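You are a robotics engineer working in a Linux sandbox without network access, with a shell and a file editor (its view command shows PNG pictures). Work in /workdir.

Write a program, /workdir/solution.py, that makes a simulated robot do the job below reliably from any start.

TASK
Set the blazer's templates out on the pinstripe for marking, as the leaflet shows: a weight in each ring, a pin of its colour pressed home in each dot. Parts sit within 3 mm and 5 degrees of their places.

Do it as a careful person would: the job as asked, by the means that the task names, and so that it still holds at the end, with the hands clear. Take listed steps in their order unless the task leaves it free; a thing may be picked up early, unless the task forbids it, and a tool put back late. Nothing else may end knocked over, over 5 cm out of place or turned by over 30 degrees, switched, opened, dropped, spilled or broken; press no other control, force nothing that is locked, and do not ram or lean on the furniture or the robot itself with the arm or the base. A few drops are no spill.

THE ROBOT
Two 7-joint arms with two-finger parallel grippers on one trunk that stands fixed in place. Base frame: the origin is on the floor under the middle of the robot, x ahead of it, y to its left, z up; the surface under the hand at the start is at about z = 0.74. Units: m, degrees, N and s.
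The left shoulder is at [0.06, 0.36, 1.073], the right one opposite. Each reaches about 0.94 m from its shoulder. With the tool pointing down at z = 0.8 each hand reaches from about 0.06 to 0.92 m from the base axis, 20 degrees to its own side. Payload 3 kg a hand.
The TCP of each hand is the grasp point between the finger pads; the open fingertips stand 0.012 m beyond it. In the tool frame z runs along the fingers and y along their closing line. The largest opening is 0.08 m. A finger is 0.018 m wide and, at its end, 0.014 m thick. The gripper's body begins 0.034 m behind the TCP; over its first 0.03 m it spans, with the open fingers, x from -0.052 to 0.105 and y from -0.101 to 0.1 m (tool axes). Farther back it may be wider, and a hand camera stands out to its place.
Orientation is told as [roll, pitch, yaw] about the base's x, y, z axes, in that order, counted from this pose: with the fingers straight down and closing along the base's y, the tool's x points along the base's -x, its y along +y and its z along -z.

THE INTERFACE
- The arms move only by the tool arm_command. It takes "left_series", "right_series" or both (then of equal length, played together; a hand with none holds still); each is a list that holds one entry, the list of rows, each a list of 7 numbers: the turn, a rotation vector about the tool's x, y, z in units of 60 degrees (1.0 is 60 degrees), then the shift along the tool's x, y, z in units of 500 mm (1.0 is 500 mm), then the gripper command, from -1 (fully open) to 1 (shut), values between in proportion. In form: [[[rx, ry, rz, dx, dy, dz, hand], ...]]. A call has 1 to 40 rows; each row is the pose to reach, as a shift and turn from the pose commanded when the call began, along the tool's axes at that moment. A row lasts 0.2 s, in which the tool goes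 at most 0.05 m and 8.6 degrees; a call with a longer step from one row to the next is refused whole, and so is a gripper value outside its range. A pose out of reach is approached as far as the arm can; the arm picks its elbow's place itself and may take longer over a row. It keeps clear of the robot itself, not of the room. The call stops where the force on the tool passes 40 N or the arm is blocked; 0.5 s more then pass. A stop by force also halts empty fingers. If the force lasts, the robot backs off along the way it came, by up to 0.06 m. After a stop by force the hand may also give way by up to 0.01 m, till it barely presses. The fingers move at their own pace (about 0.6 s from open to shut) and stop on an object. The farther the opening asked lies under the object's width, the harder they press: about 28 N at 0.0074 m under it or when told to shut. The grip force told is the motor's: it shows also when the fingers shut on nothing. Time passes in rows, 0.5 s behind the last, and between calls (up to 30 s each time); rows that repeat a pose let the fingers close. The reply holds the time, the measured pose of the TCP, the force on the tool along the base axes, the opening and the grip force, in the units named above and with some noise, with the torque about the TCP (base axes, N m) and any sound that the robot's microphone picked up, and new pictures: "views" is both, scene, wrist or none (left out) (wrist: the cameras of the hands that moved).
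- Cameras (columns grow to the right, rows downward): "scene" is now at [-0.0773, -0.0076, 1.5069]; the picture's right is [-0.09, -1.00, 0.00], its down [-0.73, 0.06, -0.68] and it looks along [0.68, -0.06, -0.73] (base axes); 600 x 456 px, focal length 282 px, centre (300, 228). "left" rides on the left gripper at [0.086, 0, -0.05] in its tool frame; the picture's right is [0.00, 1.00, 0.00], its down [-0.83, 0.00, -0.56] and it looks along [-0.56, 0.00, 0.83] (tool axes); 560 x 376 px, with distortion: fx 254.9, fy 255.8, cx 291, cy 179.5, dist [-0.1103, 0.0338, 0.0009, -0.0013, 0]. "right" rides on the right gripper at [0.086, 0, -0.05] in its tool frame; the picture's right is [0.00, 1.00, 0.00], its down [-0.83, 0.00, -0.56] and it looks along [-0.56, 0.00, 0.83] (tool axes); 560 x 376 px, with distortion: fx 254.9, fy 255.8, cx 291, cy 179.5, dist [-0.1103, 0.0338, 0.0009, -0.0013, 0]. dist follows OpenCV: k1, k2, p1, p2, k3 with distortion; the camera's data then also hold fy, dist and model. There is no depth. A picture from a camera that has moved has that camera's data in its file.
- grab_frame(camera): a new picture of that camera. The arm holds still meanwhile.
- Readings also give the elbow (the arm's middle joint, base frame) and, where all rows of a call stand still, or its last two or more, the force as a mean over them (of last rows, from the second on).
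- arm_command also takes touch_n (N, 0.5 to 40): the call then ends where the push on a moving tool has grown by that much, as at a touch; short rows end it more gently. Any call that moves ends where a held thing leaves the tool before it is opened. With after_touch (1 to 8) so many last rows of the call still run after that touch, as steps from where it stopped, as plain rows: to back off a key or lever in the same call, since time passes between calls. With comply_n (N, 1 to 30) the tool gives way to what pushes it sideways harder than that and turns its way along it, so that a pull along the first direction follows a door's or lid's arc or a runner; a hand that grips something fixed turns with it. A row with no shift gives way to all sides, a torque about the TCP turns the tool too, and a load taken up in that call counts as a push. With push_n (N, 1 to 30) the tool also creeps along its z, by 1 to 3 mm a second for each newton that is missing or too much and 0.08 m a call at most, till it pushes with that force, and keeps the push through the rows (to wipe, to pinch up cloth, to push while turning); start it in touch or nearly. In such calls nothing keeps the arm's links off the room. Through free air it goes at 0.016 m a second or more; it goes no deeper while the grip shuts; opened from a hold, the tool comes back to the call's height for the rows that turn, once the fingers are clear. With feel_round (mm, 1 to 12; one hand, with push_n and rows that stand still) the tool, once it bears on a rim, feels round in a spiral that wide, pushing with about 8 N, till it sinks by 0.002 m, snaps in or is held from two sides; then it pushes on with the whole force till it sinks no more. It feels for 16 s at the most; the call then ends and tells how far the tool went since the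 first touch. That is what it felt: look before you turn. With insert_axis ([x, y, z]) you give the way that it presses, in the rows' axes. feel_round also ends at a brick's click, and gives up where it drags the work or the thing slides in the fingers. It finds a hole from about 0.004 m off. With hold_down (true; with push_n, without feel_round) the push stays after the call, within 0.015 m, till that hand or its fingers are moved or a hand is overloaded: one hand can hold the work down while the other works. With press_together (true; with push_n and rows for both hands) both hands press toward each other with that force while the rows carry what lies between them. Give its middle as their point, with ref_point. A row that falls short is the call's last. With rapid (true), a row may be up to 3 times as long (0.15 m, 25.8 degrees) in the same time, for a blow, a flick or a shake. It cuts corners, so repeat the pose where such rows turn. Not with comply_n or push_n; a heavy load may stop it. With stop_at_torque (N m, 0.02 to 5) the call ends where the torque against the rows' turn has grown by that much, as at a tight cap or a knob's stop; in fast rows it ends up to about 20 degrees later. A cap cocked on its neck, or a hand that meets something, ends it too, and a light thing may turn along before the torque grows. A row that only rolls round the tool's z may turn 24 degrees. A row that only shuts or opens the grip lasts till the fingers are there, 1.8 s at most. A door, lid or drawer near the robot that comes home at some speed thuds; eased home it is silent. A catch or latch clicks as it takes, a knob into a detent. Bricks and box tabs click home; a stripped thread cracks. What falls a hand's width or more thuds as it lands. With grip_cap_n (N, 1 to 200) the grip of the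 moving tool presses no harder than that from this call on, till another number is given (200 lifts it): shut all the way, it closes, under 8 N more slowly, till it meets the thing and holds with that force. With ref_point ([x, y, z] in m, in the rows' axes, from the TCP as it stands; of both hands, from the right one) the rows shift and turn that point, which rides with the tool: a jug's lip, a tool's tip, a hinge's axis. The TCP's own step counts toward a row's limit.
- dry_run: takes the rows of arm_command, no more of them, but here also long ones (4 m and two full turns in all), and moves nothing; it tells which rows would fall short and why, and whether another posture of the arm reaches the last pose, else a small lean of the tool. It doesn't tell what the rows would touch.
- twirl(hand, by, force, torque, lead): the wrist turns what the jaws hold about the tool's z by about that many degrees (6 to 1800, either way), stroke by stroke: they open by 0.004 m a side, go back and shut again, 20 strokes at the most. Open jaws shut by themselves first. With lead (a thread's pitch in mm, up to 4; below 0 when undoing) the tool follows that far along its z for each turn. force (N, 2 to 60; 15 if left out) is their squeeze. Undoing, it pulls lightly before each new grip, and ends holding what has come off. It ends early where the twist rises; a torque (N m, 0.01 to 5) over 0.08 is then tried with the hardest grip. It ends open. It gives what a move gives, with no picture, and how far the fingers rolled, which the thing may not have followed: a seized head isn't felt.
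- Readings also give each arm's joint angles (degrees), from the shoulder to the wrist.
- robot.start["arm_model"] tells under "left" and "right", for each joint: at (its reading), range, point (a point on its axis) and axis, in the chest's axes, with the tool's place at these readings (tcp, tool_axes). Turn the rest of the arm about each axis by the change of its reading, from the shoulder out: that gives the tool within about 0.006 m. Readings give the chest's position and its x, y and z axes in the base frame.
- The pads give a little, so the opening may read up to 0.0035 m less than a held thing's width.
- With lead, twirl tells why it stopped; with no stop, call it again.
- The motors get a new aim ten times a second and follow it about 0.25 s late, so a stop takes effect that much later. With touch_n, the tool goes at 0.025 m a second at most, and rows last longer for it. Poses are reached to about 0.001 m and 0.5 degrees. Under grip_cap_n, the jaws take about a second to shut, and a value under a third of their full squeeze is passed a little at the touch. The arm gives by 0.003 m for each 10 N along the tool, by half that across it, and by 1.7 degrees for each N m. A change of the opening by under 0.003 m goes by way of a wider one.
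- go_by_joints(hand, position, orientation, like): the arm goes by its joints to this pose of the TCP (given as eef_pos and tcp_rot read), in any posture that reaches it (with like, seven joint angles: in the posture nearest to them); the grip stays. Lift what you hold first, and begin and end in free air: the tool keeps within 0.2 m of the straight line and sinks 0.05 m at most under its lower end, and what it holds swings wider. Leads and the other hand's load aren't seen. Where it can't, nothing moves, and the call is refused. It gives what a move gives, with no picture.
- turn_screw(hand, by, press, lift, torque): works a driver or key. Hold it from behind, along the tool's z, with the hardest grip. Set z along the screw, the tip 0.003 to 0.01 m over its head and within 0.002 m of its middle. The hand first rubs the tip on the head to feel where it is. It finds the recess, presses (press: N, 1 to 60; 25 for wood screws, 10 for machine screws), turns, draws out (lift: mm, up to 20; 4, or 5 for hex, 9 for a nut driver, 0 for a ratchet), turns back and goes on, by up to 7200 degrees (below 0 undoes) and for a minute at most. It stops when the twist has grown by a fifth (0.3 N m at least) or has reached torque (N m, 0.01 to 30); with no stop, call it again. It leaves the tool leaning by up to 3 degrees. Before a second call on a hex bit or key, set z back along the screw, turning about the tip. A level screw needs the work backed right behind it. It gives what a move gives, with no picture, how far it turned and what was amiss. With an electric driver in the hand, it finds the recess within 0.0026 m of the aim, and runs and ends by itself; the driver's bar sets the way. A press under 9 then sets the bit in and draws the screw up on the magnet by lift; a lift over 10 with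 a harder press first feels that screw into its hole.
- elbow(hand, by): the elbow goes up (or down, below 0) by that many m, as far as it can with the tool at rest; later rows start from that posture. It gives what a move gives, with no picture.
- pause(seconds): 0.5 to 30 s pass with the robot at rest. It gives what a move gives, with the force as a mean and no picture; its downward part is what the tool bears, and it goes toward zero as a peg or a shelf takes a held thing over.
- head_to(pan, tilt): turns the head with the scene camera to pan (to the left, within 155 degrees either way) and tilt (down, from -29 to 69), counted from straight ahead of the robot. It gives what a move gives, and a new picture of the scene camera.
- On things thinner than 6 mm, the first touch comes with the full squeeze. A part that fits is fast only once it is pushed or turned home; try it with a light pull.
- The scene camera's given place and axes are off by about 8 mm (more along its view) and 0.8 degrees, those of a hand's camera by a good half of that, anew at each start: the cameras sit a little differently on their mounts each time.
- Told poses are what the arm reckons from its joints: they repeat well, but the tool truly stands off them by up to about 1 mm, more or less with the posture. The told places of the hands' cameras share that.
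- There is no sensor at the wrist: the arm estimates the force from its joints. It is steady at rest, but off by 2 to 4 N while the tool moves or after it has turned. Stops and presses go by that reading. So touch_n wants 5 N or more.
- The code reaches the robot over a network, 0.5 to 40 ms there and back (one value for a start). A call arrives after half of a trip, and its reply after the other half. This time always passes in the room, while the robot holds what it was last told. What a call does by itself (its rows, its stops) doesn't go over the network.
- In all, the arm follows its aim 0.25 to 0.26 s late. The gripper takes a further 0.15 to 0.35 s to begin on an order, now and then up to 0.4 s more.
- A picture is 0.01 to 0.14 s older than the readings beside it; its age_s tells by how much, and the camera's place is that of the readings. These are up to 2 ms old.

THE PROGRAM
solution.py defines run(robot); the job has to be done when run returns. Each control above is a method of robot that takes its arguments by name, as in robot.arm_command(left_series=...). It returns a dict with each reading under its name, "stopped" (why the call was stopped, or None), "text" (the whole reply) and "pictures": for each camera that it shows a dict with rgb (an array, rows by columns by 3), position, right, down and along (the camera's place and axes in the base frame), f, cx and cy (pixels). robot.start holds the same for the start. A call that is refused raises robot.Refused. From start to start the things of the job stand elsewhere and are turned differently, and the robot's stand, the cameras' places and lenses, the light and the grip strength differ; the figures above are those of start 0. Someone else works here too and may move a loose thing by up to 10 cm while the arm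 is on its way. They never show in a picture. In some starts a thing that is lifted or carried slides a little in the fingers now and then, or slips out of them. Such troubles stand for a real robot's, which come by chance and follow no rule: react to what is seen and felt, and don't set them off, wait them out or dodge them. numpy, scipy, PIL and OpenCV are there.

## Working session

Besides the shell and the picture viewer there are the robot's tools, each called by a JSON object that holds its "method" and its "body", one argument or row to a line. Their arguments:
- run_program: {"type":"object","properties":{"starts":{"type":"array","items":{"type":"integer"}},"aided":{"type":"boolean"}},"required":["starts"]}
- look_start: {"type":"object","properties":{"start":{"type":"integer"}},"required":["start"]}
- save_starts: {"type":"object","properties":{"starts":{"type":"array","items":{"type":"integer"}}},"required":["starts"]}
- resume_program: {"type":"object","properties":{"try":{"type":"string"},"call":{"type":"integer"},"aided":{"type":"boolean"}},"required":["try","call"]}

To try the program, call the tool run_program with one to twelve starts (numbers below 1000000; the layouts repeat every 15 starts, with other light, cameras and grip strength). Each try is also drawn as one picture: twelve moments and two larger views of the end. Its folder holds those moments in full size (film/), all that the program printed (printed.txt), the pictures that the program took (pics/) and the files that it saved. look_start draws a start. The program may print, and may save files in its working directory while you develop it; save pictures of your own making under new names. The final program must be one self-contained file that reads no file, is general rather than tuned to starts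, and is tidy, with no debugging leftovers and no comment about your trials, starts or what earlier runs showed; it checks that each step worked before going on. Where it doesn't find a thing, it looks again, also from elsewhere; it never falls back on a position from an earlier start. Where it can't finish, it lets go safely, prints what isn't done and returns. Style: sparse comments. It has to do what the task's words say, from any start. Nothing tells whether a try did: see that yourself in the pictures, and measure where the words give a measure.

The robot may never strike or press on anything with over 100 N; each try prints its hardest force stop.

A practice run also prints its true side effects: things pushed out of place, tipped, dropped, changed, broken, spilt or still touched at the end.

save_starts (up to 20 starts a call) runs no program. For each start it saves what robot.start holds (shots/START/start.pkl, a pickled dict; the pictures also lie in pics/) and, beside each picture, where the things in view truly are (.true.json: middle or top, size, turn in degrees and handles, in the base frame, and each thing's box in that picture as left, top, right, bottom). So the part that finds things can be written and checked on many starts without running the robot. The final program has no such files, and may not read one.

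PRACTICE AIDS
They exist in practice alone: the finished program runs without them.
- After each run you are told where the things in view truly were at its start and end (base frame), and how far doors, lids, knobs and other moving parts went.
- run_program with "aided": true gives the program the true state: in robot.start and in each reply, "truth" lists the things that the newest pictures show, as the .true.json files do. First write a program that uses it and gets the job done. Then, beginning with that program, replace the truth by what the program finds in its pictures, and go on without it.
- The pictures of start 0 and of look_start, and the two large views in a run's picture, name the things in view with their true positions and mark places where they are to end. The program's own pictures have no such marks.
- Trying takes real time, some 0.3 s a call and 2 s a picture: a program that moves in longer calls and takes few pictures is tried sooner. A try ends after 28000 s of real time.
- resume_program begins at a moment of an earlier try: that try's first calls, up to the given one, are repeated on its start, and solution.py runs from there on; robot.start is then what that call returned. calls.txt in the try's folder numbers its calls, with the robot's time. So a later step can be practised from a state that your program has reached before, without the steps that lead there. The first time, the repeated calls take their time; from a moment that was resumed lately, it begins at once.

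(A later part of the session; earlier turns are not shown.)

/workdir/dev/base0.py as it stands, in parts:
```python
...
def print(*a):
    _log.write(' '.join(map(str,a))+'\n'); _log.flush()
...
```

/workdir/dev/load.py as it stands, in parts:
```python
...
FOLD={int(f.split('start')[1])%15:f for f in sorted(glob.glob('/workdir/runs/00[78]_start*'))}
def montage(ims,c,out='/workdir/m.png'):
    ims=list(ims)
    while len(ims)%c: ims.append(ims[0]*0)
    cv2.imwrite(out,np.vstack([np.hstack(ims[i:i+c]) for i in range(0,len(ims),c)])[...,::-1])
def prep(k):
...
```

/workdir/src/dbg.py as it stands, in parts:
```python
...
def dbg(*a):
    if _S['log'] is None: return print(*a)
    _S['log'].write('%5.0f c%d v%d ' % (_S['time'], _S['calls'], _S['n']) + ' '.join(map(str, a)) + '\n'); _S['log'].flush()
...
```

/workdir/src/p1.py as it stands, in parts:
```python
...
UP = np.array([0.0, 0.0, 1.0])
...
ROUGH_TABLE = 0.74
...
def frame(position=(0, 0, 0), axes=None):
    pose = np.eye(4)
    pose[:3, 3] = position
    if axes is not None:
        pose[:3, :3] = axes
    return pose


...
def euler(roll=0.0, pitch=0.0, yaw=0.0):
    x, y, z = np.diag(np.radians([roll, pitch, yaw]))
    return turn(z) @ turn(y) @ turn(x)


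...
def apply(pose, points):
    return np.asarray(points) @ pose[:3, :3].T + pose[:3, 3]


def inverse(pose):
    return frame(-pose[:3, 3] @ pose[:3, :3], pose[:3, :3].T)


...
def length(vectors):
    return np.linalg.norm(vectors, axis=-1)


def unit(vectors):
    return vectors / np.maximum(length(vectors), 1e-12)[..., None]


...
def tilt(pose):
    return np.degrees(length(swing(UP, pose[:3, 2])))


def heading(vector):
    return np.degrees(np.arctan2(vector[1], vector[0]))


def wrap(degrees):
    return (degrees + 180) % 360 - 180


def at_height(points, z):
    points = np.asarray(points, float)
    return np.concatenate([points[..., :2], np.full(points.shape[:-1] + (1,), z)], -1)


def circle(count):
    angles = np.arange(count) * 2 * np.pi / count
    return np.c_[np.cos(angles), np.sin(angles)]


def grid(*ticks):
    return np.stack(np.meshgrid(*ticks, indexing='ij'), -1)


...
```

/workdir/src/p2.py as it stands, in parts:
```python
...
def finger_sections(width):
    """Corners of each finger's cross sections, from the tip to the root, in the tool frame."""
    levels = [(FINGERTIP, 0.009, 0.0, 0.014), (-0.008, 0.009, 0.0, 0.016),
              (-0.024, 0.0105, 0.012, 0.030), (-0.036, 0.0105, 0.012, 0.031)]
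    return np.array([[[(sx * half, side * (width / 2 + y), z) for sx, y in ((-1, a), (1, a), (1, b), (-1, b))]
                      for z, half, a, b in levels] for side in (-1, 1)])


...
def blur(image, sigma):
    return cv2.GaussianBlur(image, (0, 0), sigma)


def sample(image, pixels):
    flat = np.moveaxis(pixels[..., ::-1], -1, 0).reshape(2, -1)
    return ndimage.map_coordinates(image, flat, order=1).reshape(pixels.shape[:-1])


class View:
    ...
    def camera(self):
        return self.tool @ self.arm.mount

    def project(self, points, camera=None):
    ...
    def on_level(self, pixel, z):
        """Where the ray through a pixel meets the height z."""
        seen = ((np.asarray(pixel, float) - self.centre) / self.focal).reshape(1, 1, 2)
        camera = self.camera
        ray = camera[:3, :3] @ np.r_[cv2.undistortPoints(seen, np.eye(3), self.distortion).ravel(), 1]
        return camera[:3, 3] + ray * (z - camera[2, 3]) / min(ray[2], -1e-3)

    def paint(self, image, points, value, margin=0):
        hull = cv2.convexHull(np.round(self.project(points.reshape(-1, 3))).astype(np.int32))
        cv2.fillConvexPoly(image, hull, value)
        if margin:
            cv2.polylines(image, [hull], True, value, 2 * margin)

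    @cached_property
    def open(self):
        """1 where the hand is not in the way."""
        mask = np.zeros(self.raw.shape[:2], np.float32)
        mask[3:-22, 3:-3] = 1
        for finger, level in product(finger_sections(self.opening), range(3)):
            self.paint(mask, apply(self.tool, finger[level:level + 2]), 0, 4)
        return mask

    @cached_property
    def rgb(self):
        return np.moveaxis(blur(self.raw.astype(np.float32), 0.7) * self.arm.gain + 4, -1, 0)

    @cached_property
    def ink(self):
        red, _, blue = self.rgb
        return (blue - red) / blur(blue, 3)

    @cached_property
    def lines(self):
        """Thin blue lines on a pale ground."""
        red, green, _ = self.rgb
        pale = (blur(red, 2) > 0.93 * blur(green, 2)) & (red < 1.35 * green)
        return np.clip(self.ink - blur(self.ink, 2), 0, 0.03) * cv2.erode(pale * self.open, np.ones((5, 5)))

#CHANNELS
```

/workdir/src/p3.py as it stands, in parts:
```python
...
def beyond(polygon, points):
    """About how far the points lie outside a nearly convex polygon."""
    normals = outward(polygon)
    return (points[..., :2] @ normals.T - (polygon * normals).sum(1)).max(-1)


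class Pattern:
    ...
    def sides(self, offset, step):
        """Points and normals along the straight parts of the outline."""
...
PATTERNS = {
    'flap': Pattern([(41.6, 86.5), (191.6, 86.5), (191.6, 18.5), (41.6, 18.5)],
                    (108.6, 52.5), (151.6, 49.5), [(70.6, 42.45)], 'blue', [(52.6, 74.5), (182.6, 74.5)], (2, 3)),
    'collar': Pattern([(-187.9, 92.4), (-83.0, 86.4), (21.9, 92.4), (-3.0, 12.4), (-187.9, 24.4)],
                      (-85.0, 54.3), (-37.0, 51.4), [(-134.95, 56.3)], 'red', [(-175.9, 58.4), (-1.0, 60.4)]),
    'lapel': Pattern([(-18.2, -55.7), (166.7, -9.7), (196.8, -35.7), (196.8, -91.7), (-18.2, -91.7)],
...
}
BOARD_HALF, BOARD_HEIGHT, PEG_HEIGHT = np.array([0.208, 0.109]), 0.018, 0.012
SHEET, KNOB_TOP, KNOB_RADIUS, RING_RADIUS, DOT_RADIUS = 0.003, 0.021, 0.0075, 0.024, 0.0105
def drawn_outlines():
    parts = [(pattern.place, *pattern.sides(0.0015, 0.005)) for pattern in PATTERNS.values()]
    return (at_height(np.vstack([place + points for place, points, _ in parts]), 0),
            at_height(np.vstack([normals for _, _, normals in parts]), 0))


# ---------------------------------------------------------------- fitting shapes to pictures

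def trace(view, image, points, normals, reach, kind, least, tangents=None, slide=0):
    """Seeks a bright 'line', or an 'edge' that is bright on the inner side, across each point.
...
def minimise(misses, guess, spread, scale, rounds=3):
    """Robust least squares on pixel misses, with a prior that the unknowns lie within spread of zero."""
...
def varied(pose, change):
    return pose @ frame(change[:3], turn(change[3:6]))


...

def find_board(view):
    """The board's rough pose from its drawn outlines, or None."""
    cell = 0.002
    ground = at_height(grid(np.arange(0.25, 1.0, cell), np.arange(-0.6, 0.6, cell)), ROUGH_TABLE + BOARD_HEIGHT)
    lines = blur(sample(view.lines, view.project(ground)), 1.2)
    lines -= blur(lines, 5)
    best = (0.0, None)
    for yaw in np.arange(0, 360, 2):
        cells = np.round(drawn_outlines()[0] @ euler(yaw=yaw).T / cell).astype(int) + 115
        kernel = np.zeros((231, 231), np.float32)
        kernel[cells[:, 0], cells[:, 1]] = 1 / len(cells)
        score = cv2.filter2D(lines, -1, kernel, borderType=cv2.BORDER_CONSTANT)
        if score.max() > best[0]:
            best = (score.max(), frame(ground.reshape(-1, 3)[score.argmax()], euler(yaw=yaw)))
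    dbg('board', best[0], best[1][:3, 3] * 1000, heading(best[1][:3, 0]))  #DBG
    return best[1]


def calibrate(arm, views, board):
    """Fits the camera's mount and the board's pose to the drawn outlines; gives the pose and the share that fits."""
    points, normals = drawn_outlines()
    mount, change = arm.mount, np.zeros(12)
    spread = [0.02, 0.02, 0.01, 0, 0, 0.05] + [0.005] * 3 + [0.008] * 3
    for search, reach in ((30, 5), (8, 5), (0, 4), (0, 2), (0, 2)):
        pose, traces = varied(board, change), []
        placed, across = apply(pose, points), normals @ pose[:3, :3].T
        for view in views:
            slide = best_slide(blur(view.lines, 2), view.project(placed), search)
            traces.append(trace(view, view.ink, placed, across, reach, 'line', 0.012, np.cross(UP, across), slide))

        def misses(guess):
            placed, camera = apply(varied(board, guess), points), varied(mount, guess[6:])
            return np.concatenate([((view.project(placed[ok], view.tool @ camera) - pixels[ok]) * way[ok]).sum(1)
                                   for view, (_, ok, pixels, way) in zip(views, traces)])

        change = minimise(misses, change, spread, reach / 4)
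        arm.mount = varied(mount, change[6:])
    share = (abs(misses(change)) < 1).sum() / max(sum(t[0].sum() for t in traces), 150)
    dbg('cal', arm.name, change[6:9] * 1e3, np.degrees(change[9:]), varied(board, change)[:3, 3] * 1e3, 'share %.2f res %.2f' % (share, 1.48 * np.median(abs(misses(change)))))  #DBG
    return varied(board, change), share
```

View /workdir/m.png

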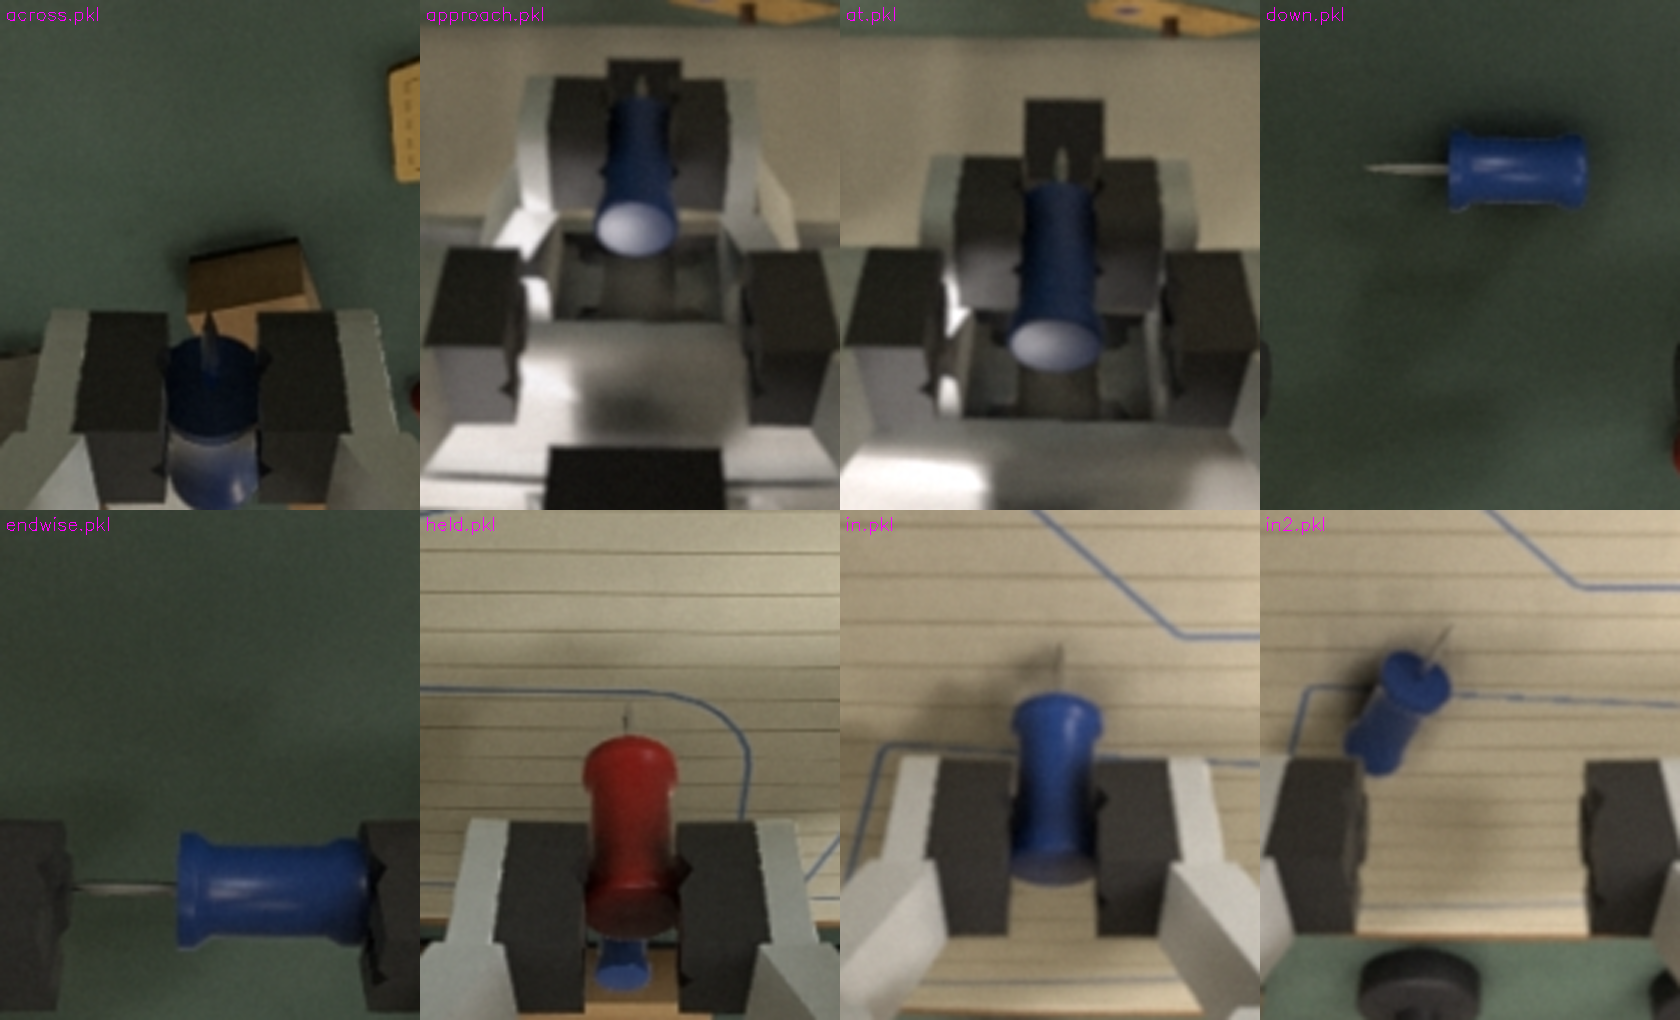

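```bash
cd /workdir && python - <<'E'
import sys; sys.path.insert(0,'/workdir/dev')
from load import *
r,arms,V,T,b=prep(9)
print({t['name']:t['size'] for t in T})
def rect(v,z,x0,x1,y0,y1,c):
    P=v.project(apply(b,at_height(grid(np.arange(y1,y0,-c),np.arange(x0,x1,c))[...,::-1],z))).astype(np.float32)
    im=cv2.remap(v.raw,P[...,0],P[...,1],cv2.INTER_CUBIC)
    for x in np.arange(np.ceil(x0*100),x1*100):
        for y in np.arange(np.ceil(y0*100),y1*100):
            cv2.circle(im,(int(round((x/100-x0)/c)),int(round((y1-y/100)/c))),2 if x%5==0 and y%5==0 else 1,(255,0,255),-1)
    return im
montage([rect(V[i],z,-0.02,0.25,0.06,0.24,0.0005) for i,z in((7,0.002),(18,0.002),(8,0.002),(7,-0.016))]+[rect(V[i],z,-0.02,0.25,-0.13,0.05,0.0005) for i,z in((9,-0.016),)]+[rect(V[20],-0.016,-0.25,0.02,-0.09,0.09,0.0005)],3)
# rack holes by triangulation
from scipy.optimize import least_squares
for k in (9,6,2,13):
    r,arms,V,T,b=prep(k); best=[]
    G=grid(np.arange(0.0,0.05,0.0005),np.arange(0.15,0.19,0.0005),np.arange(-0.008,0.012,0.001))
    for sp in (0.034,0.036,0.038,0.04):
        sc=0
        for v in V[1:11]+V[12:]:
            g=np.log(v.rgb[0]); d=np.clip(blur(g,2.5)-g,0,0.3)*cv2.erode(((v.rgb[0]>1.15*v.rgb[1])*v.open),np.ones((7,7)))
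            for i in range(5): sc=sc+sample(d,v.project(apply(b,G+[sp*i,0,0])))
        best.append((sc.max().round(2),sp,tuple((G.reshape(-1,3)[sc.argmax()]*1e3).round(1).tolist())))
    print(k,max(best))
E
```

```text
{'collar template': [0.209, 0.08, 0.021], 'cloth weight': [0.042, 0.042, 0.03], 'flap template': [0.15, 0.068, 0.021], 'cuff template': [0.16, 0.072, 0.021], 'lapel template': [0.215, 0.082, 0.021], 'red marking pin': [0.012, 0.012, 0.038], 'blue marking pin': [0.012, 0.012, 0.038], 'small button back': [0.024, 0.024, 0.014], 'large button back': [0.033, 0.033, 0.014], 'large satin button shell': [0.038, 0.038, 0.011], 'leaflet': [0.42, 0.193, 0.265], 'small satin button shell': [0.029, 0.029, 0.011]}
9 (np.float32(7.53), 0.04, (20.0, 165.0, 2.0))
6 (np.float32(5.21), 0.04, (20.0, 165.5, 2.0))
2 (np.float32(5.36), 0.04, (19.5, 165.5, 2.0))
13 (np.float32(7.43), 0.04, (19.5, 165.5, 2.0))
```

View /workdir/m.png

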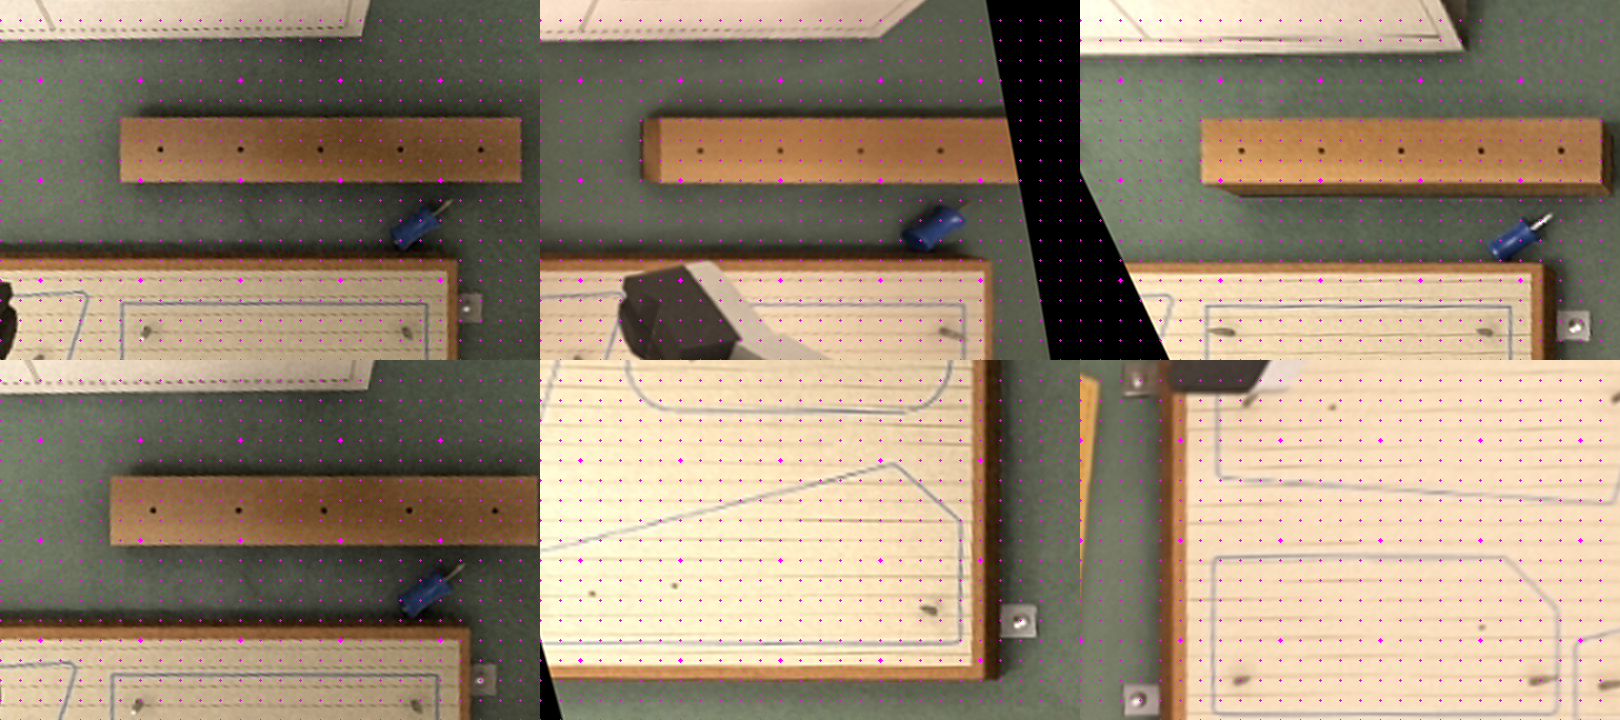

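```bash
cd /workdir && python - <<'E'
s=open('src/p2.py').read()
a=s.index("    @cached_property\n    def rgb(self):")
s=s[:a]+'''    @cached_property
    def smooth(self):
        return np.moveaxis(blur(self.raw.astype(np.float32), 0.7), -1, 0).copy()

    @property
    def rgb(self):
        return self.smooth * self.arm.gain[:, None, None] + 4

    @cached_property
    def ink(self):
        red, _, blue = self.rgb
        return (blue - red) / blur(blue, 3)

    @cached_property
    def lines(self):
        """Thin blue lines on a pale ground."""
        red, green, _ = self.rgb
        pale = (blur(red, 2) > 0.93 * blur(green, 2)) & (red < 1.35 * green)
        return np.clip(self.ink - blur(self.ink, 2), 0, 0.03) * cv2.erode(pale * self.open, np.ones((5, 5)))

    @cached_property
    def red(self):
        red, green, blue = self.rgb
        return np.maximum(np.minimum(red - green, red - 2 * green + blue), 0) / blur(red, 2.5)

    @cached_property
    def blue(self):
        red, green, blue = self.rgb
        return np.maximum(np.minimum(blue - green, 2 * (blue - green) - (green - red)), 0) / blur(blue, 2.5)

    @cached_property
    def card(self):
        red, green, blue = self.rgb
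        return np.maximum(np.minimum(red, green) - blue, 0) / blur(green, 2.5)

    @cached_property
    def dark(self):
        red, green, _ = self.rgb
        light = green + 2 * np.maximum(green - red, 0)
        return -light / blur(light, 10)

    @cached_property
    def table(self):
        red, green, blue = (blur(plane, 0.8) for plane in self.rgb)
        return (red < 0.915 * green) * (abs(blue / green - 1) < 0.12) * self.open

    @cached_property
    def black(self):
        red, green, blue = (blur(plane, 1.2) for plane in self.rgb)
        neutral = (abs(red / green - 1.04) < 0.115) & (abs(blue / green - 1.08) < 0.2)
        return neutral * (green < 0.55 * np.percentile(green, 97)) * self.open


'''
open('src/p2.py','w').write(s)

s=open('src/p3.py').read()
s=s.replace("np.array([0.208, 0.109]), 0.018, 0.012","np.array([0.21, 0.11]), 0.018, 0.012")
kit,rest=s.split("# ---------------------------------------------------------------- fitting shapes to pictures")
kit=kit.replace("0.024, 0.0105\n","0.024, 0.0105\nHEAD, NEEDLE, PIN_RADIUS = 0.024, 0.014, 0.006\nDISC, WEIGHT_TOP, WEIGHT_RADIUS = 0.012, 0.03, 0.021\n")
kit+='''def slab(flat, z, low, high):
    """Distance to a prism, given the distance to its plan."""
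    upright = np.maximum(low - z, z - high)
    return np.hypot(np.maximum(flat, 0), np.maximum(upright, 0)) + np.minimum(np.maximum(flat, upright), 0)


def post(points, radius, low, high, at=(0, 0)):
    return slab(np.hypot(points[..., 0] - at[0], points[..., 1] - at[1]) - radius, points[..., 2], low, high)


def block(points, half, low, high, at=(0, 0)):
    flat = slab(abs(points[..., 0] - at[0]) - half[0], points[..., 1] - at[1], -half[1], half[1])
    return slab(flat, points[..., 2], low, high)


def rim(radius, z, count, at=(0, 0)):
    """Points, normals and tangents round a level circle."""
    normals = at_height(circle(count), 0)
    return np.array([normals * radius + [*at, z], normals, np.cross(UP, normals)])


def silhouette(eye, bottom, top, flanks):
    """Points, normals and tangents on a turned body's outline; each section is a height and a radius."""
    parts = []
    for (z, radius), way in ((bottom, -1), (top, 1)):
        ring = rim(radius, z, 28)
        side_shows = ((eye - ring[0]) * ring[1]).sum(1) > 0
        ring = ring[:, side_shows != (way * (eye[2] - z) > 0)]
        ring[1] = unit(ring[1] + way * UP)
        parts.append(ring)
    for z, radius in flanks:
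        if length(eye[:2]) > max(0.35 * abs(eye[2] - z), 1.5 * radius):
            graze = np.degrees(np.arccos(radius / length(eye[:2])))
            parts += [rim(radius, z, 1) @ euler(yaw=heading(eye) + side * graze).T for side in (-1, 1)]
    return np.concatenate(parts, 1)


class Thing:
    size = 0.25

    def __init__(self, pose):
        self.pose = pose

    @property
    def position(self):
        return self.pose[:3, 3]

    def distance(self, points):
        return self.local_distance(apply(inverse(self.pose), points))


class Board(Thing):
    def local_distance(self, points):
        folded = np.concatenate([abs(points[..., :2]), points[..., 2:]], -1)
        return np.minimum(block(points, BOARD_HALF, -1, 0),
                          block(folded, (0.009, 0.008), -1, 0.004 - BOARD_HEIGHT, (0.219, 0.08)))


class Peg(Thing):
    size = PEG_HEIGHT

    def local_distance(self, points):
        return post(points, 0.0023, 0, PEG_HEIGHT)


class Rack(Thing):
    size, half, height = 0.11, np.array([0.1, 0.016]), 0.02

    def local_distance(self, points):
        return block(points, self.half, -1, 0)


class Leaflet(Thing):
    """A card that stands like a tent; its origin is the middle of its front foot."""
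    size, half_width, depth = 0.36, 0.21, 0.193

    def local_distance(self, points):
        x, y, z = np.moveaxis(points, -1, 0)
        roof = (abs(y - self.depth / 2) - self.depth / 2) * 0.942 + z * 0.335
        return slab(np.maximum(roof, z - 0.267), x, -self.half_width, self.half_width) - 0.004


class Template(Thing):
    """Its origin is under the knob."""
    size, level = 0.125, [0.02, 0.02, 0.001, 0.01, 0.01, 0.2]

    def __init__(self, name, pose):
        super().__init__(pose)
        self.name, self.pattern = name, PATTERNS[name]
        self.body = at_height(np.vstack([self.pattern.outline, self.pattern.sides(0, 0.01)[0]]), 0)

    def local_distance(self, points):
        return np.minimum(slab(beyond(self.pattern.outline, points), points[..., 2], 0, SHEET),
                          post(points, KNOB_RADIUS, 0, KNOB_TOP))

    def marks(self, view, eye):
        points, normals = self.pattern.sides(0, 0.005)
        normals = at_height(normals, 0)
        yield view.card, 'edge', 0.04, (at_height(points, SHEET), normals, np.cross(UP, normals))
        yield view.dark, 'line', 0.02, rim(RING_RADIUS, SHEET, 40, self.pattern.ring)
        for dot in self.pattern.dots:
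            yield getattr(view, self.pattern.colour), 'edge', 0.04, rim(DOT_RADIUS, SHEET, 20, dot)


class Weight(Thing):
    """Its origin is the middle of its underside."""
    name, size, level = 'weight', 0.04, [0.02, 0.02, 0, 0, 0, 0]
    body = rim(WEIGHT_RADIUS, 0, 16)[0]

    def local_distance(self, points):
        return np.minimum(post(points, WEIGHT_RADIUS, 0, DISC), post(points, KNOB_RADIUS, 0, WEIGHT_TOP))

    def marks(self, view, eye):
        yield view.dark, 'edge', 0.05, silhouette(eye, (0.0005, WEIGHT_RADIUS), (DISC - 0.0005, WEIGHT_RADIUS),
                                                  [(z, WEIGHT_RADIUS) for z in (0.004, 0.008)])


class Pin(Thing):
    """Its origin is where the needle leaves the head; z runs up the head, and x is up while it lies."""
    size, level = 0.03, [0.0005, 0.02, 0.02, 0.5, 0.02, 0]
    body = np.vstack([rim(PIN_RADIUS, z, 8)[0] for z in (0, HEAD)] + [-NEEDLE * UP])

    def __init__(self, colour, pose):
        super().__init__(pose)
        self.name = colour

    @property
    def middle(self):
        return apply(self.pose, HEAD / 2 * UP)

    @property
    def standing(self):
        return tilt(self.pose) < 45

    def local_distance(self, points):
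        return np.minimum(post(points, PIN_RADIUS, 0, HEAD), post(points, 0.001, -NEEDLE, 0))

    def marks(self, view, eye):
        yield getattr(view, self.name), 'edge', 0.04, silhouette(
            eye, (0.0002, 0.0066), (HEAD - 0.0004, 0.0059), [(z, 0.0055) for z in np.linspace(0.006, 0.018, 6)])


'''
rest=rest[:rest.index("def find_board(view):")]+'''def match(image, ground, points, weights, yaws):
    """The best score and level pose for weighted points laid on a plan; ground holds the plan's places."""
    cell = ground[1, 0, 0] - ground[0, 0, 0]
    best = (0.0, None)
    for yaw in yaws:
        cells = np.round(points[:, :2] @ euler(yaw=yaw)[:2, :2].T / cell).astype(int)
        half = abs(cells).max(0)
        kernel = np.zeros(2 * half + 1, np.float32)
        np.add.at(kernel, tuple((cells + half).T), weights / len(points))
        score = cv2.filter2D(image.astype(np.float32), -1, kernel, borderType=cv2.BORDER_CONSTANT)
        if score.max() > best[0]:
            best = (score.max(), frame(ground.reshape(-1, 3)[score.argmax()], euler(yaw=yaw)))
    return best


def plan_of(middle, half, cell):
    return at_height(grid(*(np.arange(-h, h, cell) for h in half)), 0) + middle


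def find_board(view):
    """The board's rough pose from its drawn outlines, or None."""
    ground = plan_of([0.62, 0, ROUGH_TABLE + BOARD_HEIGHT], (0.38, 0.6), 0.002)
    lines = blur(sample(view.lines, view.project(ground)), 1.2)
    score, pose = match(lines - blur(lines, 5), ground, drawn_outlines()[0], 1, np.arange(0, 360, 2))
    dbg('board', score)  #DBG
    return pose if score > 0.002 else None


'''+rest[rest.index("def calibrate("):].replace("[0.005] * 3 + [0.008] * 3","[0.005, 0.005, 0.008] + [0.008] * 3")
rest+='''def in_sight(points, eye, obstacles):
    """Whether nothing stands between each point and the eye."""
    rays = points[:, None] + unit(eye - points)[:, None] * np.array([4, 8, 13, 19, 26, 36, 50, 75, 110])[:, None] / 1000
    clear = np.ones(len(points), bool)
    for obstacle in obstacles:
        if length(points - obstacle.position).min() < obstacle.size + 0.06:
            clear &= obstacle.distance(rays).min(1) > 0.0007
    return clear


def fit(thing, views, obstacles=(), spread=None, reaches=(5, 3, 2)):
    """Moves the thing's pose onto its marks in the pictures; gives the share of them that fit."""
    start, change = thing.pose, np.zeros(6)
    obstacles = [other for other in obstacles if other is not thing] + [thing] * isinstance(thing, Template)
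    for reach in reaches:
        traces, shown, most = [], 0, 0
        for view in views:
            eye = view.camera[:3, 3]
            for image, kind, least, (local, normals, tangents) in thing.marks(view, apply(inverse(thing.pose), eye)):
                points, axes = apply(thing.pose, local), thing.pose[:3, :3]
                seen, found, pixels, way = trace(view, image, points, normals @ axes.T, reach, kind, least,
                                                 tangents @ axes.T)
                clear = in_sight(points, eye, obstacles)
                shown, most = shown + (seen & clear).sum(), max(most, len(local))
                traces.append((view, local[found & clear], pixels[found & clear], way[found & clear]))
        if sum(len(local) for _, local, _, _ in traces) < 6:
            return 0.0

        def misses(guess):
            pose = varied(start, guess)
            return np.concatenate([((view.project(apply(pose, local)) - pixels) * way).sum(1)
                                   for view, local, pixels, way in traces])

        change = minimise(misses, change, spread or thing.level, reach / 3)
        thing.pose = varied(start, change)
    thing.traces, thing.res = traces, misses(change)  #DBG
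    return (abs(misses(change)) < 1.2).sum() / max(shown, 0.45 * most)


'''
open('src/p3.py','w').write(kit+"# ---------------------------------------------------------------- fitting shapes to pictures"+rest)
E
cat > src/p4.py <<'E'
# ---------------------------------------------------------------- finding things

def blobs(view, mask, radius, z):
    """The middles of patches about as thick as a round thing of that radius at that height."""
    depth = cv2.distanceTransform(ndimage.binary_fill_holes(mask).astype(np.uint8), cv2.DIST_L2, 5)
    labels, count = ndimage.label(depth > 1.5)
    for label, box in enumerate(ndimage.find_objects(labels, count), 1):
        patch = depth[box] * (labels[box] == label)
        corner = np.array([box[1].start, box[0].start])
        spot = view.on_level(corner + np.unravel_index(patch.argmax(), patch.shape)[::-1], z)
        expected = radius * view.focal[0] / max(apply(inverse(view.camera), spot)[2], 0.01)
        if 0.5 * expected < patch.max() < 2.2 * expected:
            cores, number = ndimage.label(patch > 0.55 * patch.max())
            for middle in ndimage.center_of_mass(patch, cores, range(1, number + 1)):
                yield corner + middle[::-1]


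def lying(middle, direction):
    """The pose of a pin whose head has that middle and whose needle points that way."""
    axes = euler(yaw=direction) @ euler(pitch=-90)
    return frame(middle - axes[:, 2] * HEAD / 2, axes)


def end_over_end(pose):
    return pose @ frame(HEAD * UP, euler(roll=180))


def needle_contrast(pose, views, obstacles):
    """How plainly a thin line shows where a pin in this pose has its needle."""
    points = apply(pose, np.outer(np.linspace(-0.003, -0.011, 9), UP))
    total = 0.0
    for view in views:
        pixels = view.project(points)
        across = unit(pixels[-1] - pixels[0])[::-1] * [1, -1]
        clear = in_sight(points, view.camera[:3, 3], [Pin('', pose), *obstacles]) & (sample(view.open, pixels) > 0.99)
        if clear.sum() < 3:
            continue
        scale = view.focal[0] * 0.001 / length(points[0] - view.camera[:3, 3])
        spots = pixels[clear, None] + across * np.arange(-7, 8)[:, None] * (1.6 + scale) / 4
        red, green = (np.log(np.maximum(sample(plane, spots), 1)) for plane in view.rgb[:2])
        for profile in (red, -red / 2, 3 * (red - green)):
            ridge = profile[:, 4:-4] - np.maximum(profile[:, :-8], profile[:, 8:])
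            total += scale * np.clip(np.median(ridge, 0).max(), 0, 0.25)
    return total


class Scene:
    """What is known to stand on the table."""

    def __init__(self, board):
        self.board = Board(board)
        self.table = board[2, 3] - BOARD_HEIGHT
        self.fixtures = [self.board] + [Peg(board @ frame([*(pattern.place + hole), 0]))
                                        for pattern in PATTERNS.values() for hole in pattern.holes]
        self.low, self.high = board[:2, 3] - [0.35, 0.52], board[:2, 3] + [0.3, 0.7]
        self.things = []

    def obstacles(self, *but):
        return self.fixtures + [thing for thing in self.things if thing not in but]

    def named(self, *names):
        return [thing for thing in self.things if thing.name in names]

    def place_of(self, name):
        return self.board.pose @ frame([*PATTERNS[name].place, 0])

    def room(self, points, but=(), limit=0.03):
        """Distance from each point to the walls and to what stands on the table, up to a limit."""
        room = np.minimum(np.minimum(points[..., 1] - self.low[1], self.high[0] - points[..., 0]), limit)
        low, high = points.reshape(-1, 3).min(0), points.reshape(-1, 3).max(0)
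        for obstacle in self.obstacles(*but):
            if length(obstacle.position - np.clip(obstacle.position, low, high)) < obstacle.size + limit:
                room = np.minimum(room, obstacle.distance(points))
        return room

    def level_at(self, point, but=()):
        """The height of what a thing would rest on there."""
        on_board = (abs(apply(inverse(self.board.pose), point)[:2]) < BOARD_HALF).all()
        sheets = [sheet.position[2] + SHEET for sheet in self.named(*PATTERNS)
                  if sheet not in but and beyond(sheet.pattern.outline, apply(inverse(sheet.pose), point)) < 0]
        return max([self.table + BOARD_HEIGHT * on_board] + sheets)

    def is_open_ground(self, point):
        return (self.low < point[:2]).all() and (point[:2] < self.high).all() and all(
            fixture.distance(point) > -0.002 for fixture in self.fixtures if isinstance(fixture, Leaflet))

    def best_views(self, views, point, count):
        def worth(view):
            ray = view.camera[:3, 3] - point
            around = view.project(point + rim(0.015, 0, 8)[0])
            return sample(view.open, around).mean() ** 3 * unit(ray)[2] ** 2 / length(ray)

        ranked = sorted(((worth(view), i) for i, view in enumerate(views)), reverse=True)
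        return [views[i] for value, i in ranked[:count] if value > max(0.5, 0.25 * ranked[0][0])]

    def find_furniture(self, views):
        ground = plan_of(at_height(self.board.position, self.table), (0.55, 0.85), 0.003)
        bare, white = np.zeros((2, *ground.shape[:2]), bool)
        for view in views:
            pixels, (red, green, blue) = view.project(ground), view.rgb
            steep = unit(view.camera[:3, 3] - ground)[..., 2] > 0.5
            bare |= ndimage.binary_opening(steep & (sample(view.table, pixels) > 0.5))
            white |= steep & (sample((abs(red / green - 1) < 0.08) * (blue > green) * view.open, pixels) > 0.5)
        labels = ndimage.label(ndimage.binary_opening(bare, iterations=3))[0]
        top = ground[(np.bincount(labels.ravel()) > 1500)[labels] & (labels > 0)][:, :2]
        if len(top):
            self.low, self.high = top.min(0) + 0.01, top.max(0) - 0.01
        beside_board = block(apply(inverse(self.board.pose), ground), BOARD_HALF + 0.02, -1, 1) > 0
        paper = np.where(bare, -1.0, white) * beside_board
        points = grid(np.arange(-0.2235, 0.225, 0.003), np.arange(-0.0135, 0.024, 0.003)).reshape(-1, 2)
        inside = np.where((abs(points[:, 0]) < Leaflet.half_width) & (points[:, 1] > 0), 1, -1)
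        for _ in range(2):
            score, pose = match(paper, ground, points, inside, np.arange(-110, -69, 1.0))
            dbg('leaflet', score, pose is not None and (pose[:3, 3] * 1e3, heading(pose[:3, 0])))  #DBG
            if score > 0.15:
                self.fixtures.append(Leaflet(pose))
                paper *= self.fixtures[-1].distance(ground) > 0.03
        self.find_rack(views)

    def find_rack(self, views):
        def mosaic(images, ground):
            pixels = [view.project(ground) for view in views]
            cover = sum(sample(view.open, where) for view, where in zip(views, pixels))
            return sum(sample(image, where) for image, where in zip(images, pixels)) / np.maximum(cover, 1)

        wood = [(view.card > 0.12) * view.open for view in views]
        ground = plan_of(at_height(self.board.position + [0.17, 0, 0], self.table + Rack.height), (0.06, 0.4), 0.002)
        points = plan_of(0, Rack.half + 0.008, 0.002).reshape(-1, 3)
        inside = np.where(block(points, Rack.half, -1, 1) < 0, 1, -1)
        score, pose = match(mosaic(wood, ground), ground, points, inside, np.arange(-110, -69, 2))
        dbg('rack', score)  #DBG
        if score > 0.25:
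            holes = [np.clip(view.dark - blur(view.dark, 2.5), 0, 0.3) * cv2.erode(blur(mask, 2), np.ones((5, 5)))
                     for view, mask in zip(views, wood)]
            ground = plan_of(pose[:3, 3], (0.04, 0.09), 0.0005)
            spots = mosaic(holes, ground) * (Rack(pose).distance(ground - 0.02 * UP) < -0.009)
            finer = match(spots, ground, np.outer(np.arange(-2, 3), [0.04, 0]), 1,
                          heading(pose[:3, 0]) + np.arange(-2, 2.1, 0.5))[1]
            self.fixtures.append(Rack(pose if finer is None else finer))

    def find_templates(self, views):
        """Each template is sought by turning it about a coloured dot."""
        guesses = []
        for view, colour in product(views, ('red', 'blue')):
            card = ((view.card > 0.18) - 0.5) * view.open
            for pixel in blobs(view, getattr(view, colour) * view.open > 0.2, DOT_RADIUS, self.table):
                dot = view.on_level(pixel, self.board.position[2] + SHEET)
                dot = view.on_level(pixel, self.level_at(dot, self.things) + SHEET)
                if not self.is_open_ground(dot) or sample(card, view.project(dot + rim(0.016, 0, 12)[0])).mean() < 0.2:
                    continue
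                for name, pattern in PATTERNS.items():
                    for anchor in pattern.dots if pattern.colour == colour and not self.named(name) else ():
                        poses = np.array([frame(dot, euler(yaw=yaw)) @ frame([*-anchor, -SHEET])
                                          for yaw in range(0, 360, 2)])
                        inner, outer = (sample(card, view.project(apply_each(
                            poses, at_height(pattern.sides(offset, 0.008)[0], SHEET)))).mean(1)
                            for offset in (-0.003, 0.003))
                        guesses.append(((inner - outer).max(), name, poses[(inner - outer).argmax()]))
        for score, name, pose in sorted(guesses, key=lambda guess: -guess[0]):
            taken = any(length(other.position - pose[:3, 3]) < 0.04 for other in self.named(*PATTERNS))
            if score > 0.45 and not taken and not self.named(name):
                template = Template(name, pose)
                share = fit(template, self.best_views(views, template.position, 3), self.obstacles())
                template.share = (score, share)  #DBG
                if share > 0.65:
                    self.things.append(template)

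    def find_weights(self, views):
        for view in views:
            mask = cv2.morphologyEx(view.black, cv2.MORPH_OPEN, np.ones((7, 7))) > 0
            for pixel in blobs(view, mask, WEIGHT_RADIUS, self.table + DISC):
                spot = view.on_level(pixel, self.board.position[2] + DISC)
                spot = view.on_level(pixel, self.level_at(spot) + 0.008) - 0.008 * UP
                known = any(length((other.position - spot)[:2]) < 0.03 for other in self.named('weight'))
                if known or not self.is_open_ground(spot) or unit(view.camera[:3, 3] - spot)[2] < 0.6:
                    continue
                weight, best = Weight(frame(spot)), self.best_views(views, spot, 3)
                share = fit(weight, best, self.obstacles(), reaches=(8, 4, 2))
                face = weight.position + np.vstack([rim(radius, DISC, 12)[0] for radius in (0.006, 0.012, 0.017)])
                black = sum(sample(seen.black, seen.project(face)).sum() for seen in best)
                shown = sum(sample(seen.open, seen.project(face)).sum() for seen in best)
                weight.share = (share, black / max(shown, 1))  #DBG
                if share > 0.6 and black > 0.75 * shown:
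                    self.things.append(weight)

    def find_pins(self, views):
        for colour in ('red', 'blue'):
            masks = {view: ((getattr(view, colour) > 0.2) - 0.5) * view.open for view in views}
            for view, sheet in product(views, self.named(*PATTERNS)):
                for dot in sheet.pattern.dots:
                    view.paint(masks[view], apply(sheet.pose, rim(DOT_RADIUS + 0.001, SHEET, 16, dot)[0]), 0, 1)
            for view in views:
                for pixel in blobs(view, masks[view] > 0, PIN_RADIUS, self.table + 0.015):
                    ray = np.array([view.on_level(pixel, self.table + z) for z in np.arange(0.006, 0.05, 0.003)])
                    known = any(other.distance(ray).min() < 0.002 for other in self.named(colour))
                    if not known and self.is_open_ground(ray[0]) and unit(ray[1] - ray[0])[2] > 0.55:
                        self.find_pin_on(ray, colour, {seen: masks[seen] for seen in self.best_views(views, ray[4], 5)})

    def find_pin_on(self, ray, colour, masks):
        """Tries lying and standing pins along a line of sight."""
        inner = np.vstack([rim(0.003, z, 4)[0] for z in np.linspace(0.002, HEAD - 0.002, 6)])
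        above = [(point, point[2] - self.level_at(point)) for point in ray]
        families = ([lying(point + (PIN_RADIUS - height) * UP, direction) @ frame(along * UP)
                     for point, height in above if abs(height - PIN_RADIUS) < 0.002
                     for direction in range(0, 180, 12) for along in (-0.006, -0.003, 0, 0.003, 0.006)],
                    [frame(point - along * UP) for point, height in above for along in (0.006, 0.012, 0.018)
                     if height - along > -0.004 and self.room(point - along * UP, self.things) < NEEDLE])
        found = []
        for poses in families:
            if poses and masks:
                points = apply_each(np.array(poses), inner)
                scores = sum(sample(blur(mask, 1.5), view.project(points)).mean(1) for view, mask in masks.items())
                pin = Pin(colour, poses[scores.argmax()])
                found.append((self.refit(pin, list(masks)), pin))
        share, pin = max(found, key=lambda entry: entry[0], default=(0, None))
        if share > 0.55 and all(length(other.middle - pin.middle) > 0.009 for other in self.named(colour)):
            pin.share = [f[0] for f in found]  #DBG
            self.things.append(pin)
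            self.find_needle(pin, list(masks))

    def find_needle(self, pin, views):
        """Turns a lying pin so that its needle is where one shows; gives how sure that is."""
        if pin.standing:
            return 1.0
        this, other = (needle_contrast(pose, views, self.obstacles(pin)) for pose in (pin.pose, end_over_end(pin.pose)))
        pin.needle = (this, other)  #DBG
        if other > this:
            pin.pose = end_over_end(pin.pose)
        return abs(this - other)

    def refit(self, thing, views):
        free = [0.01, 0.01, 0.005, 0.15, 0.15, 0] if isinstance(thing, Pin) and thing.standing else None
        return fit(thing, views, self.obstacles(), free, (7, 4, 2, 2))

    def find_things(self, views):
        """Adds the things that are not known yet."""
        self.find_templates(views)
        self.find_weights(views)
        self.find_pins(views)


E
python - <<'E'
s=open('/workdir/src/p1.py').read()
s=s.replace('''def inverse(pose):''','''def apply_each(poses, points):
    return points @ np.swapaxes(poses[:, :3, :3], 1, 2) + poses[:, None, :3, 3]


def inverse(pose):''')
open('/workdir/src/p1.py','w').write(s)
E
cat > dev/t4.py <<'E'
from load import *
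import time
for k in map(int,sys.argv[1:]) if sys.argv[1:] else sorted(FOLD):
    r,arms,V,T,b=prep(k); t0=time.time(); V=[v for v in V if v.n not in (1,12)]
    out=[]; S.dbg=lambda *a: out.append('%.2f'%a[1])
    sc=Scene(b); sc.find_furniture([v for v in V if v.camera[2,3]>1.0]); t1=time.time(); sc.find_things(V)
    print('==',k,'t %.0f %.0f'%(t1-t0,time.time()-t1),*out,((sc.low-b[:2,3])*1e3).round(),((sc.high-b[:2,3])*1e3).round(),*[(type(f).__name__[0]+str((apply(inverse(b),f.position)[:2]*1e3).round(1))+'%.1f'%heading(f.pose[:3,0])) for f in sc.fixtures[9:]],len(sc.things))
    o=[]
    for th in sc.things:
        if isinstance(th,Template): ol=th.pattern.outline; c=apply(th.pose,[*(ol.min(0)+ol.max(0))/2,0.0105]); y=heading(th.pose[:3,0])
        elif isinstance(th,Weight): c=th.position+0.015*UP; y=None
        else: c=apply(th.pose,0.005*UP); y=None if th.standing else heading(-th.pose[:3,2])-90
        t=min([t for t in T if th.name in t['name']],key=lambda t:length(t['centre']-c)); e=(c-t['centre'])*1e3
        ey=0 if y is None else wrap(y-t['yaw']); sh=np.array(th.share)
        if length(e)>2.2 or abs(ey)>6 or (sh.max() if isinstance(th,Pin) else sh.min())<0.75 or (isinstance(th,Pin) and (th.standing or abs(th.needle[0]-th.needle[1])<0.12)):
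            o.append('%s%s e%s y%.0f t%.0f/%d %s %s'%(th.name,c[:2].round(2),e.round(),ey,tilt(th.pose),t['tilt'],sh,np.array(getattr(th,'needle',[]))))
    print('   '+'; '.join(o))
E
cat src/p[1-4].py src/collect.py src/dbg.py > solution.py; cd dev; python t4.py
```

```text
== 1 t 2 4 0.92 0.61 0.45 [-378. -543.] [427. 757.] L[ 19. 227.]-89.0 L[-713.  116.]-90.0 R[139.5 165.5]-90.0 13
   lapel[ 0.51 -0.28] e[ 0. -0.  2.] y0 t1/0 [1.   0.75] []; blue[0.75 0.14] e[-0.  0.  1.] y-179 t92/90 [0.85] [0.03 2.08]
== 2 t 2 4 0.90 0.51 0.47 [-375. -543.] [421. 754.] L[  7. 227.]-91.0 L[-710.  116.]-90.0 R[140.  165.5]-90.0 13
   red[ 0.58 -0.35] e[ 1. -1.  1.] y0 t6/9 [0.14 0.97] []; red[ 0.81 -0.34] e[-0.  0.  0.] y0 t7/8 [0.33 0.96] []
== 3 t 2 4 0.93 0.59 0.44 [-375. -543.] [424. 757.] L[ -2. 218.]-90.0 L[-710.  116.]-90.0 R[140.  165.5]-90.0 13
   lapel[ 0.62 -0.32] e[-1.  0.  2.] y0 t1/0 [0.95 0.68] []; cuff[ 0.54 -0.45] e[-1.  1.  1.] y0 t2/0 [0.9  0.66] []; red[ 0.54 -0.06] e[-0. -0.  0.] y0 t10/10 [0.25 0.9 ] []; red[ 0.65 -0.11] e[ 0.  0. -0.] y0 t14/14 [0.16 0.91] []; blue[ 0.82 -0.37] e[-2.  1.  1.] y-1 t88/90 [0.9] [0.37 0.02]
== 4 t 2 4 0.94 0.61 0.47 [-381. -546.] [427. 766.] L[ -8. 218.]-89.0 L[-710.  119.]-91.0 R[140. 165.]-90.0 13
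   cuff[ 0.56 -0.58] e[-1.  0.  2.] y0 t2/0 [0.97 0.96] []; red[0.72 0.02] e[-1. -1.  1.] y0 t7/7 [0.07 0.97] []
== 5 t 2 4 0.91 0.61 0.46 [-378. -543.] [424. 766.] L[  1. 221.]-89.0 L[-713.  122.]-92.0 R[139.5 165.5]-90.0 13
   flap[0.59 0.39] e[-1. -1.  3.] y0 t1/0 [0.99 1.  ] []; cuff[ 0.55 -0.49] e[-1.  1.  2.] y0 t2/0 [0.95 0.84] []
== 6 t 2 4 0.96 0.62 0.47 [-378. -543.] [424. 766.] L[ 70. 224.]-89.0 L[-713.  116.]-90.0 R[140.  165.5]-90.0 13
   red[ 0.7  -0.06] e[0. 0. 0.] y0 t0/0 [0.35 0.98] []; red[0.75 0.  ] e[-0.  0.  1.] y-179 t90/90 [0.89 0.12] [0.09 1.76]
== 7 t 2 5 0.93 0.63 0.47 [-378. -543.] [424. 760.] L[  4. 221.]-88.0 L[-710.  116.]-90.0 R[140.  165.5]-90.0 13
   red[ 0.72 -0.17] e[1. 1. 0.] y0 t6/6 [0.25 0.97] []; blue[ 0.5  -0.26] e[-1.  1.  0.] y0 t9/9 [0.31 0.98] []
== 8 t 2 4 0.93 0.61 0.46 [-378. -543.] [421. 760.] L[ -2. 218.]-90.0 L[-713.  116.]-90.0 R[140.  165.5]-90.0 13
   red[ 0.61 -0.1 ] e[-0. -0.  0.] y0 t1/0 [0.12 0.91] []; red[ 0.88 -0.33] e[ 0. -0.  0.] y1 t90/90 [1.] [0.07 0.19]; blue[ 0.69 -0.1 ] e[ 0. -0.  0.] y0 t1/0 [0.35 0.91] []
== 9 t 1 3 0.94 0.38 0.47 [-375. -543.] [424. 760.] L[-50. 224.]-90.0 L[  19. -133.]-90.0 R[140. 165.]-90.0 13
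   lapel[ 0.62 -0.34] e[-1. -2.  2.] y0 t1/0 [1.   0.96] []; cuff[ 0.49 -0.49] e[-1.  1.  2.] y-1 t2/0 [0.99 0.75] []
== 10 t 1 3 0.94 0.39 0.45 [-375. -543.] [424. 760.] L[-14. 218.]-88.0 L[-713.  116.]-90.0 R[140.  165.5]-90.0 13
   blue[ 0.5  -0.21] e[ 0.  0. -0.] y-178 t88/81 [0.84 0.45] [0.77 0.31]
== 11 t 1 3 0.92 0.64 0.46 [-375. -543.] [424. 766.] L[ -2. 218.]-90.0 L[-713.  116.]-90.0 R[140.  165.5]-90.0 13
   red[ 0.52 -0.23] e[ 1. -0. -0.] y-178 t89/90 [0.97 0.62] [1.01 0.16]; blue[ 0.67 -0.06] e[-0. -1. -0.] y0 t1/0 [0.2  0.95] []
== 12 t 1 2 0.94 0.62 0.47 [-375. -543.] [424. 763.] L[ -2. 218.]-90.0 L[-713.  116.]-90.0 R[139.5 165.5]-90.0 13
   cuff[ 0.49 -0.43] e[0. 1. 2.] y-0 t1/0 [1.   0.71] []; lapel[ 0.62 -0.27] e[-1.  2.  2.] y0 t2/0 [0.99 0.84] []
== 13 t 1 3 0.91 0.65 0.46 [-378. -543.] [424. 769.] L[ -2. 221.]-90.0 L[-713.  116.]-90.0 R[139.5 165.5]-90.0 13
   cuff[ 0.77 -0.54] e[-1.  2.  2.] y-0 t2/0 [1.   0.94] []
== 14 t 2 3 0.94 0.64 0.46 [-381. -543.] [424. 778.] L[  1. 215.]-91.0 L[-614.  119.]-91.0 R[140.5 165.5]-90.0 12
   red[0.73 0.04] e[-0. -1.  1.] y-2 t93/90 [0.85 0.4 ] [0.33 0.42]; red[ 0.74 -0.12] e[ 0. -0.  0.] y-180 t91/90 [0.92 0.41] [0.   1.64]
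```

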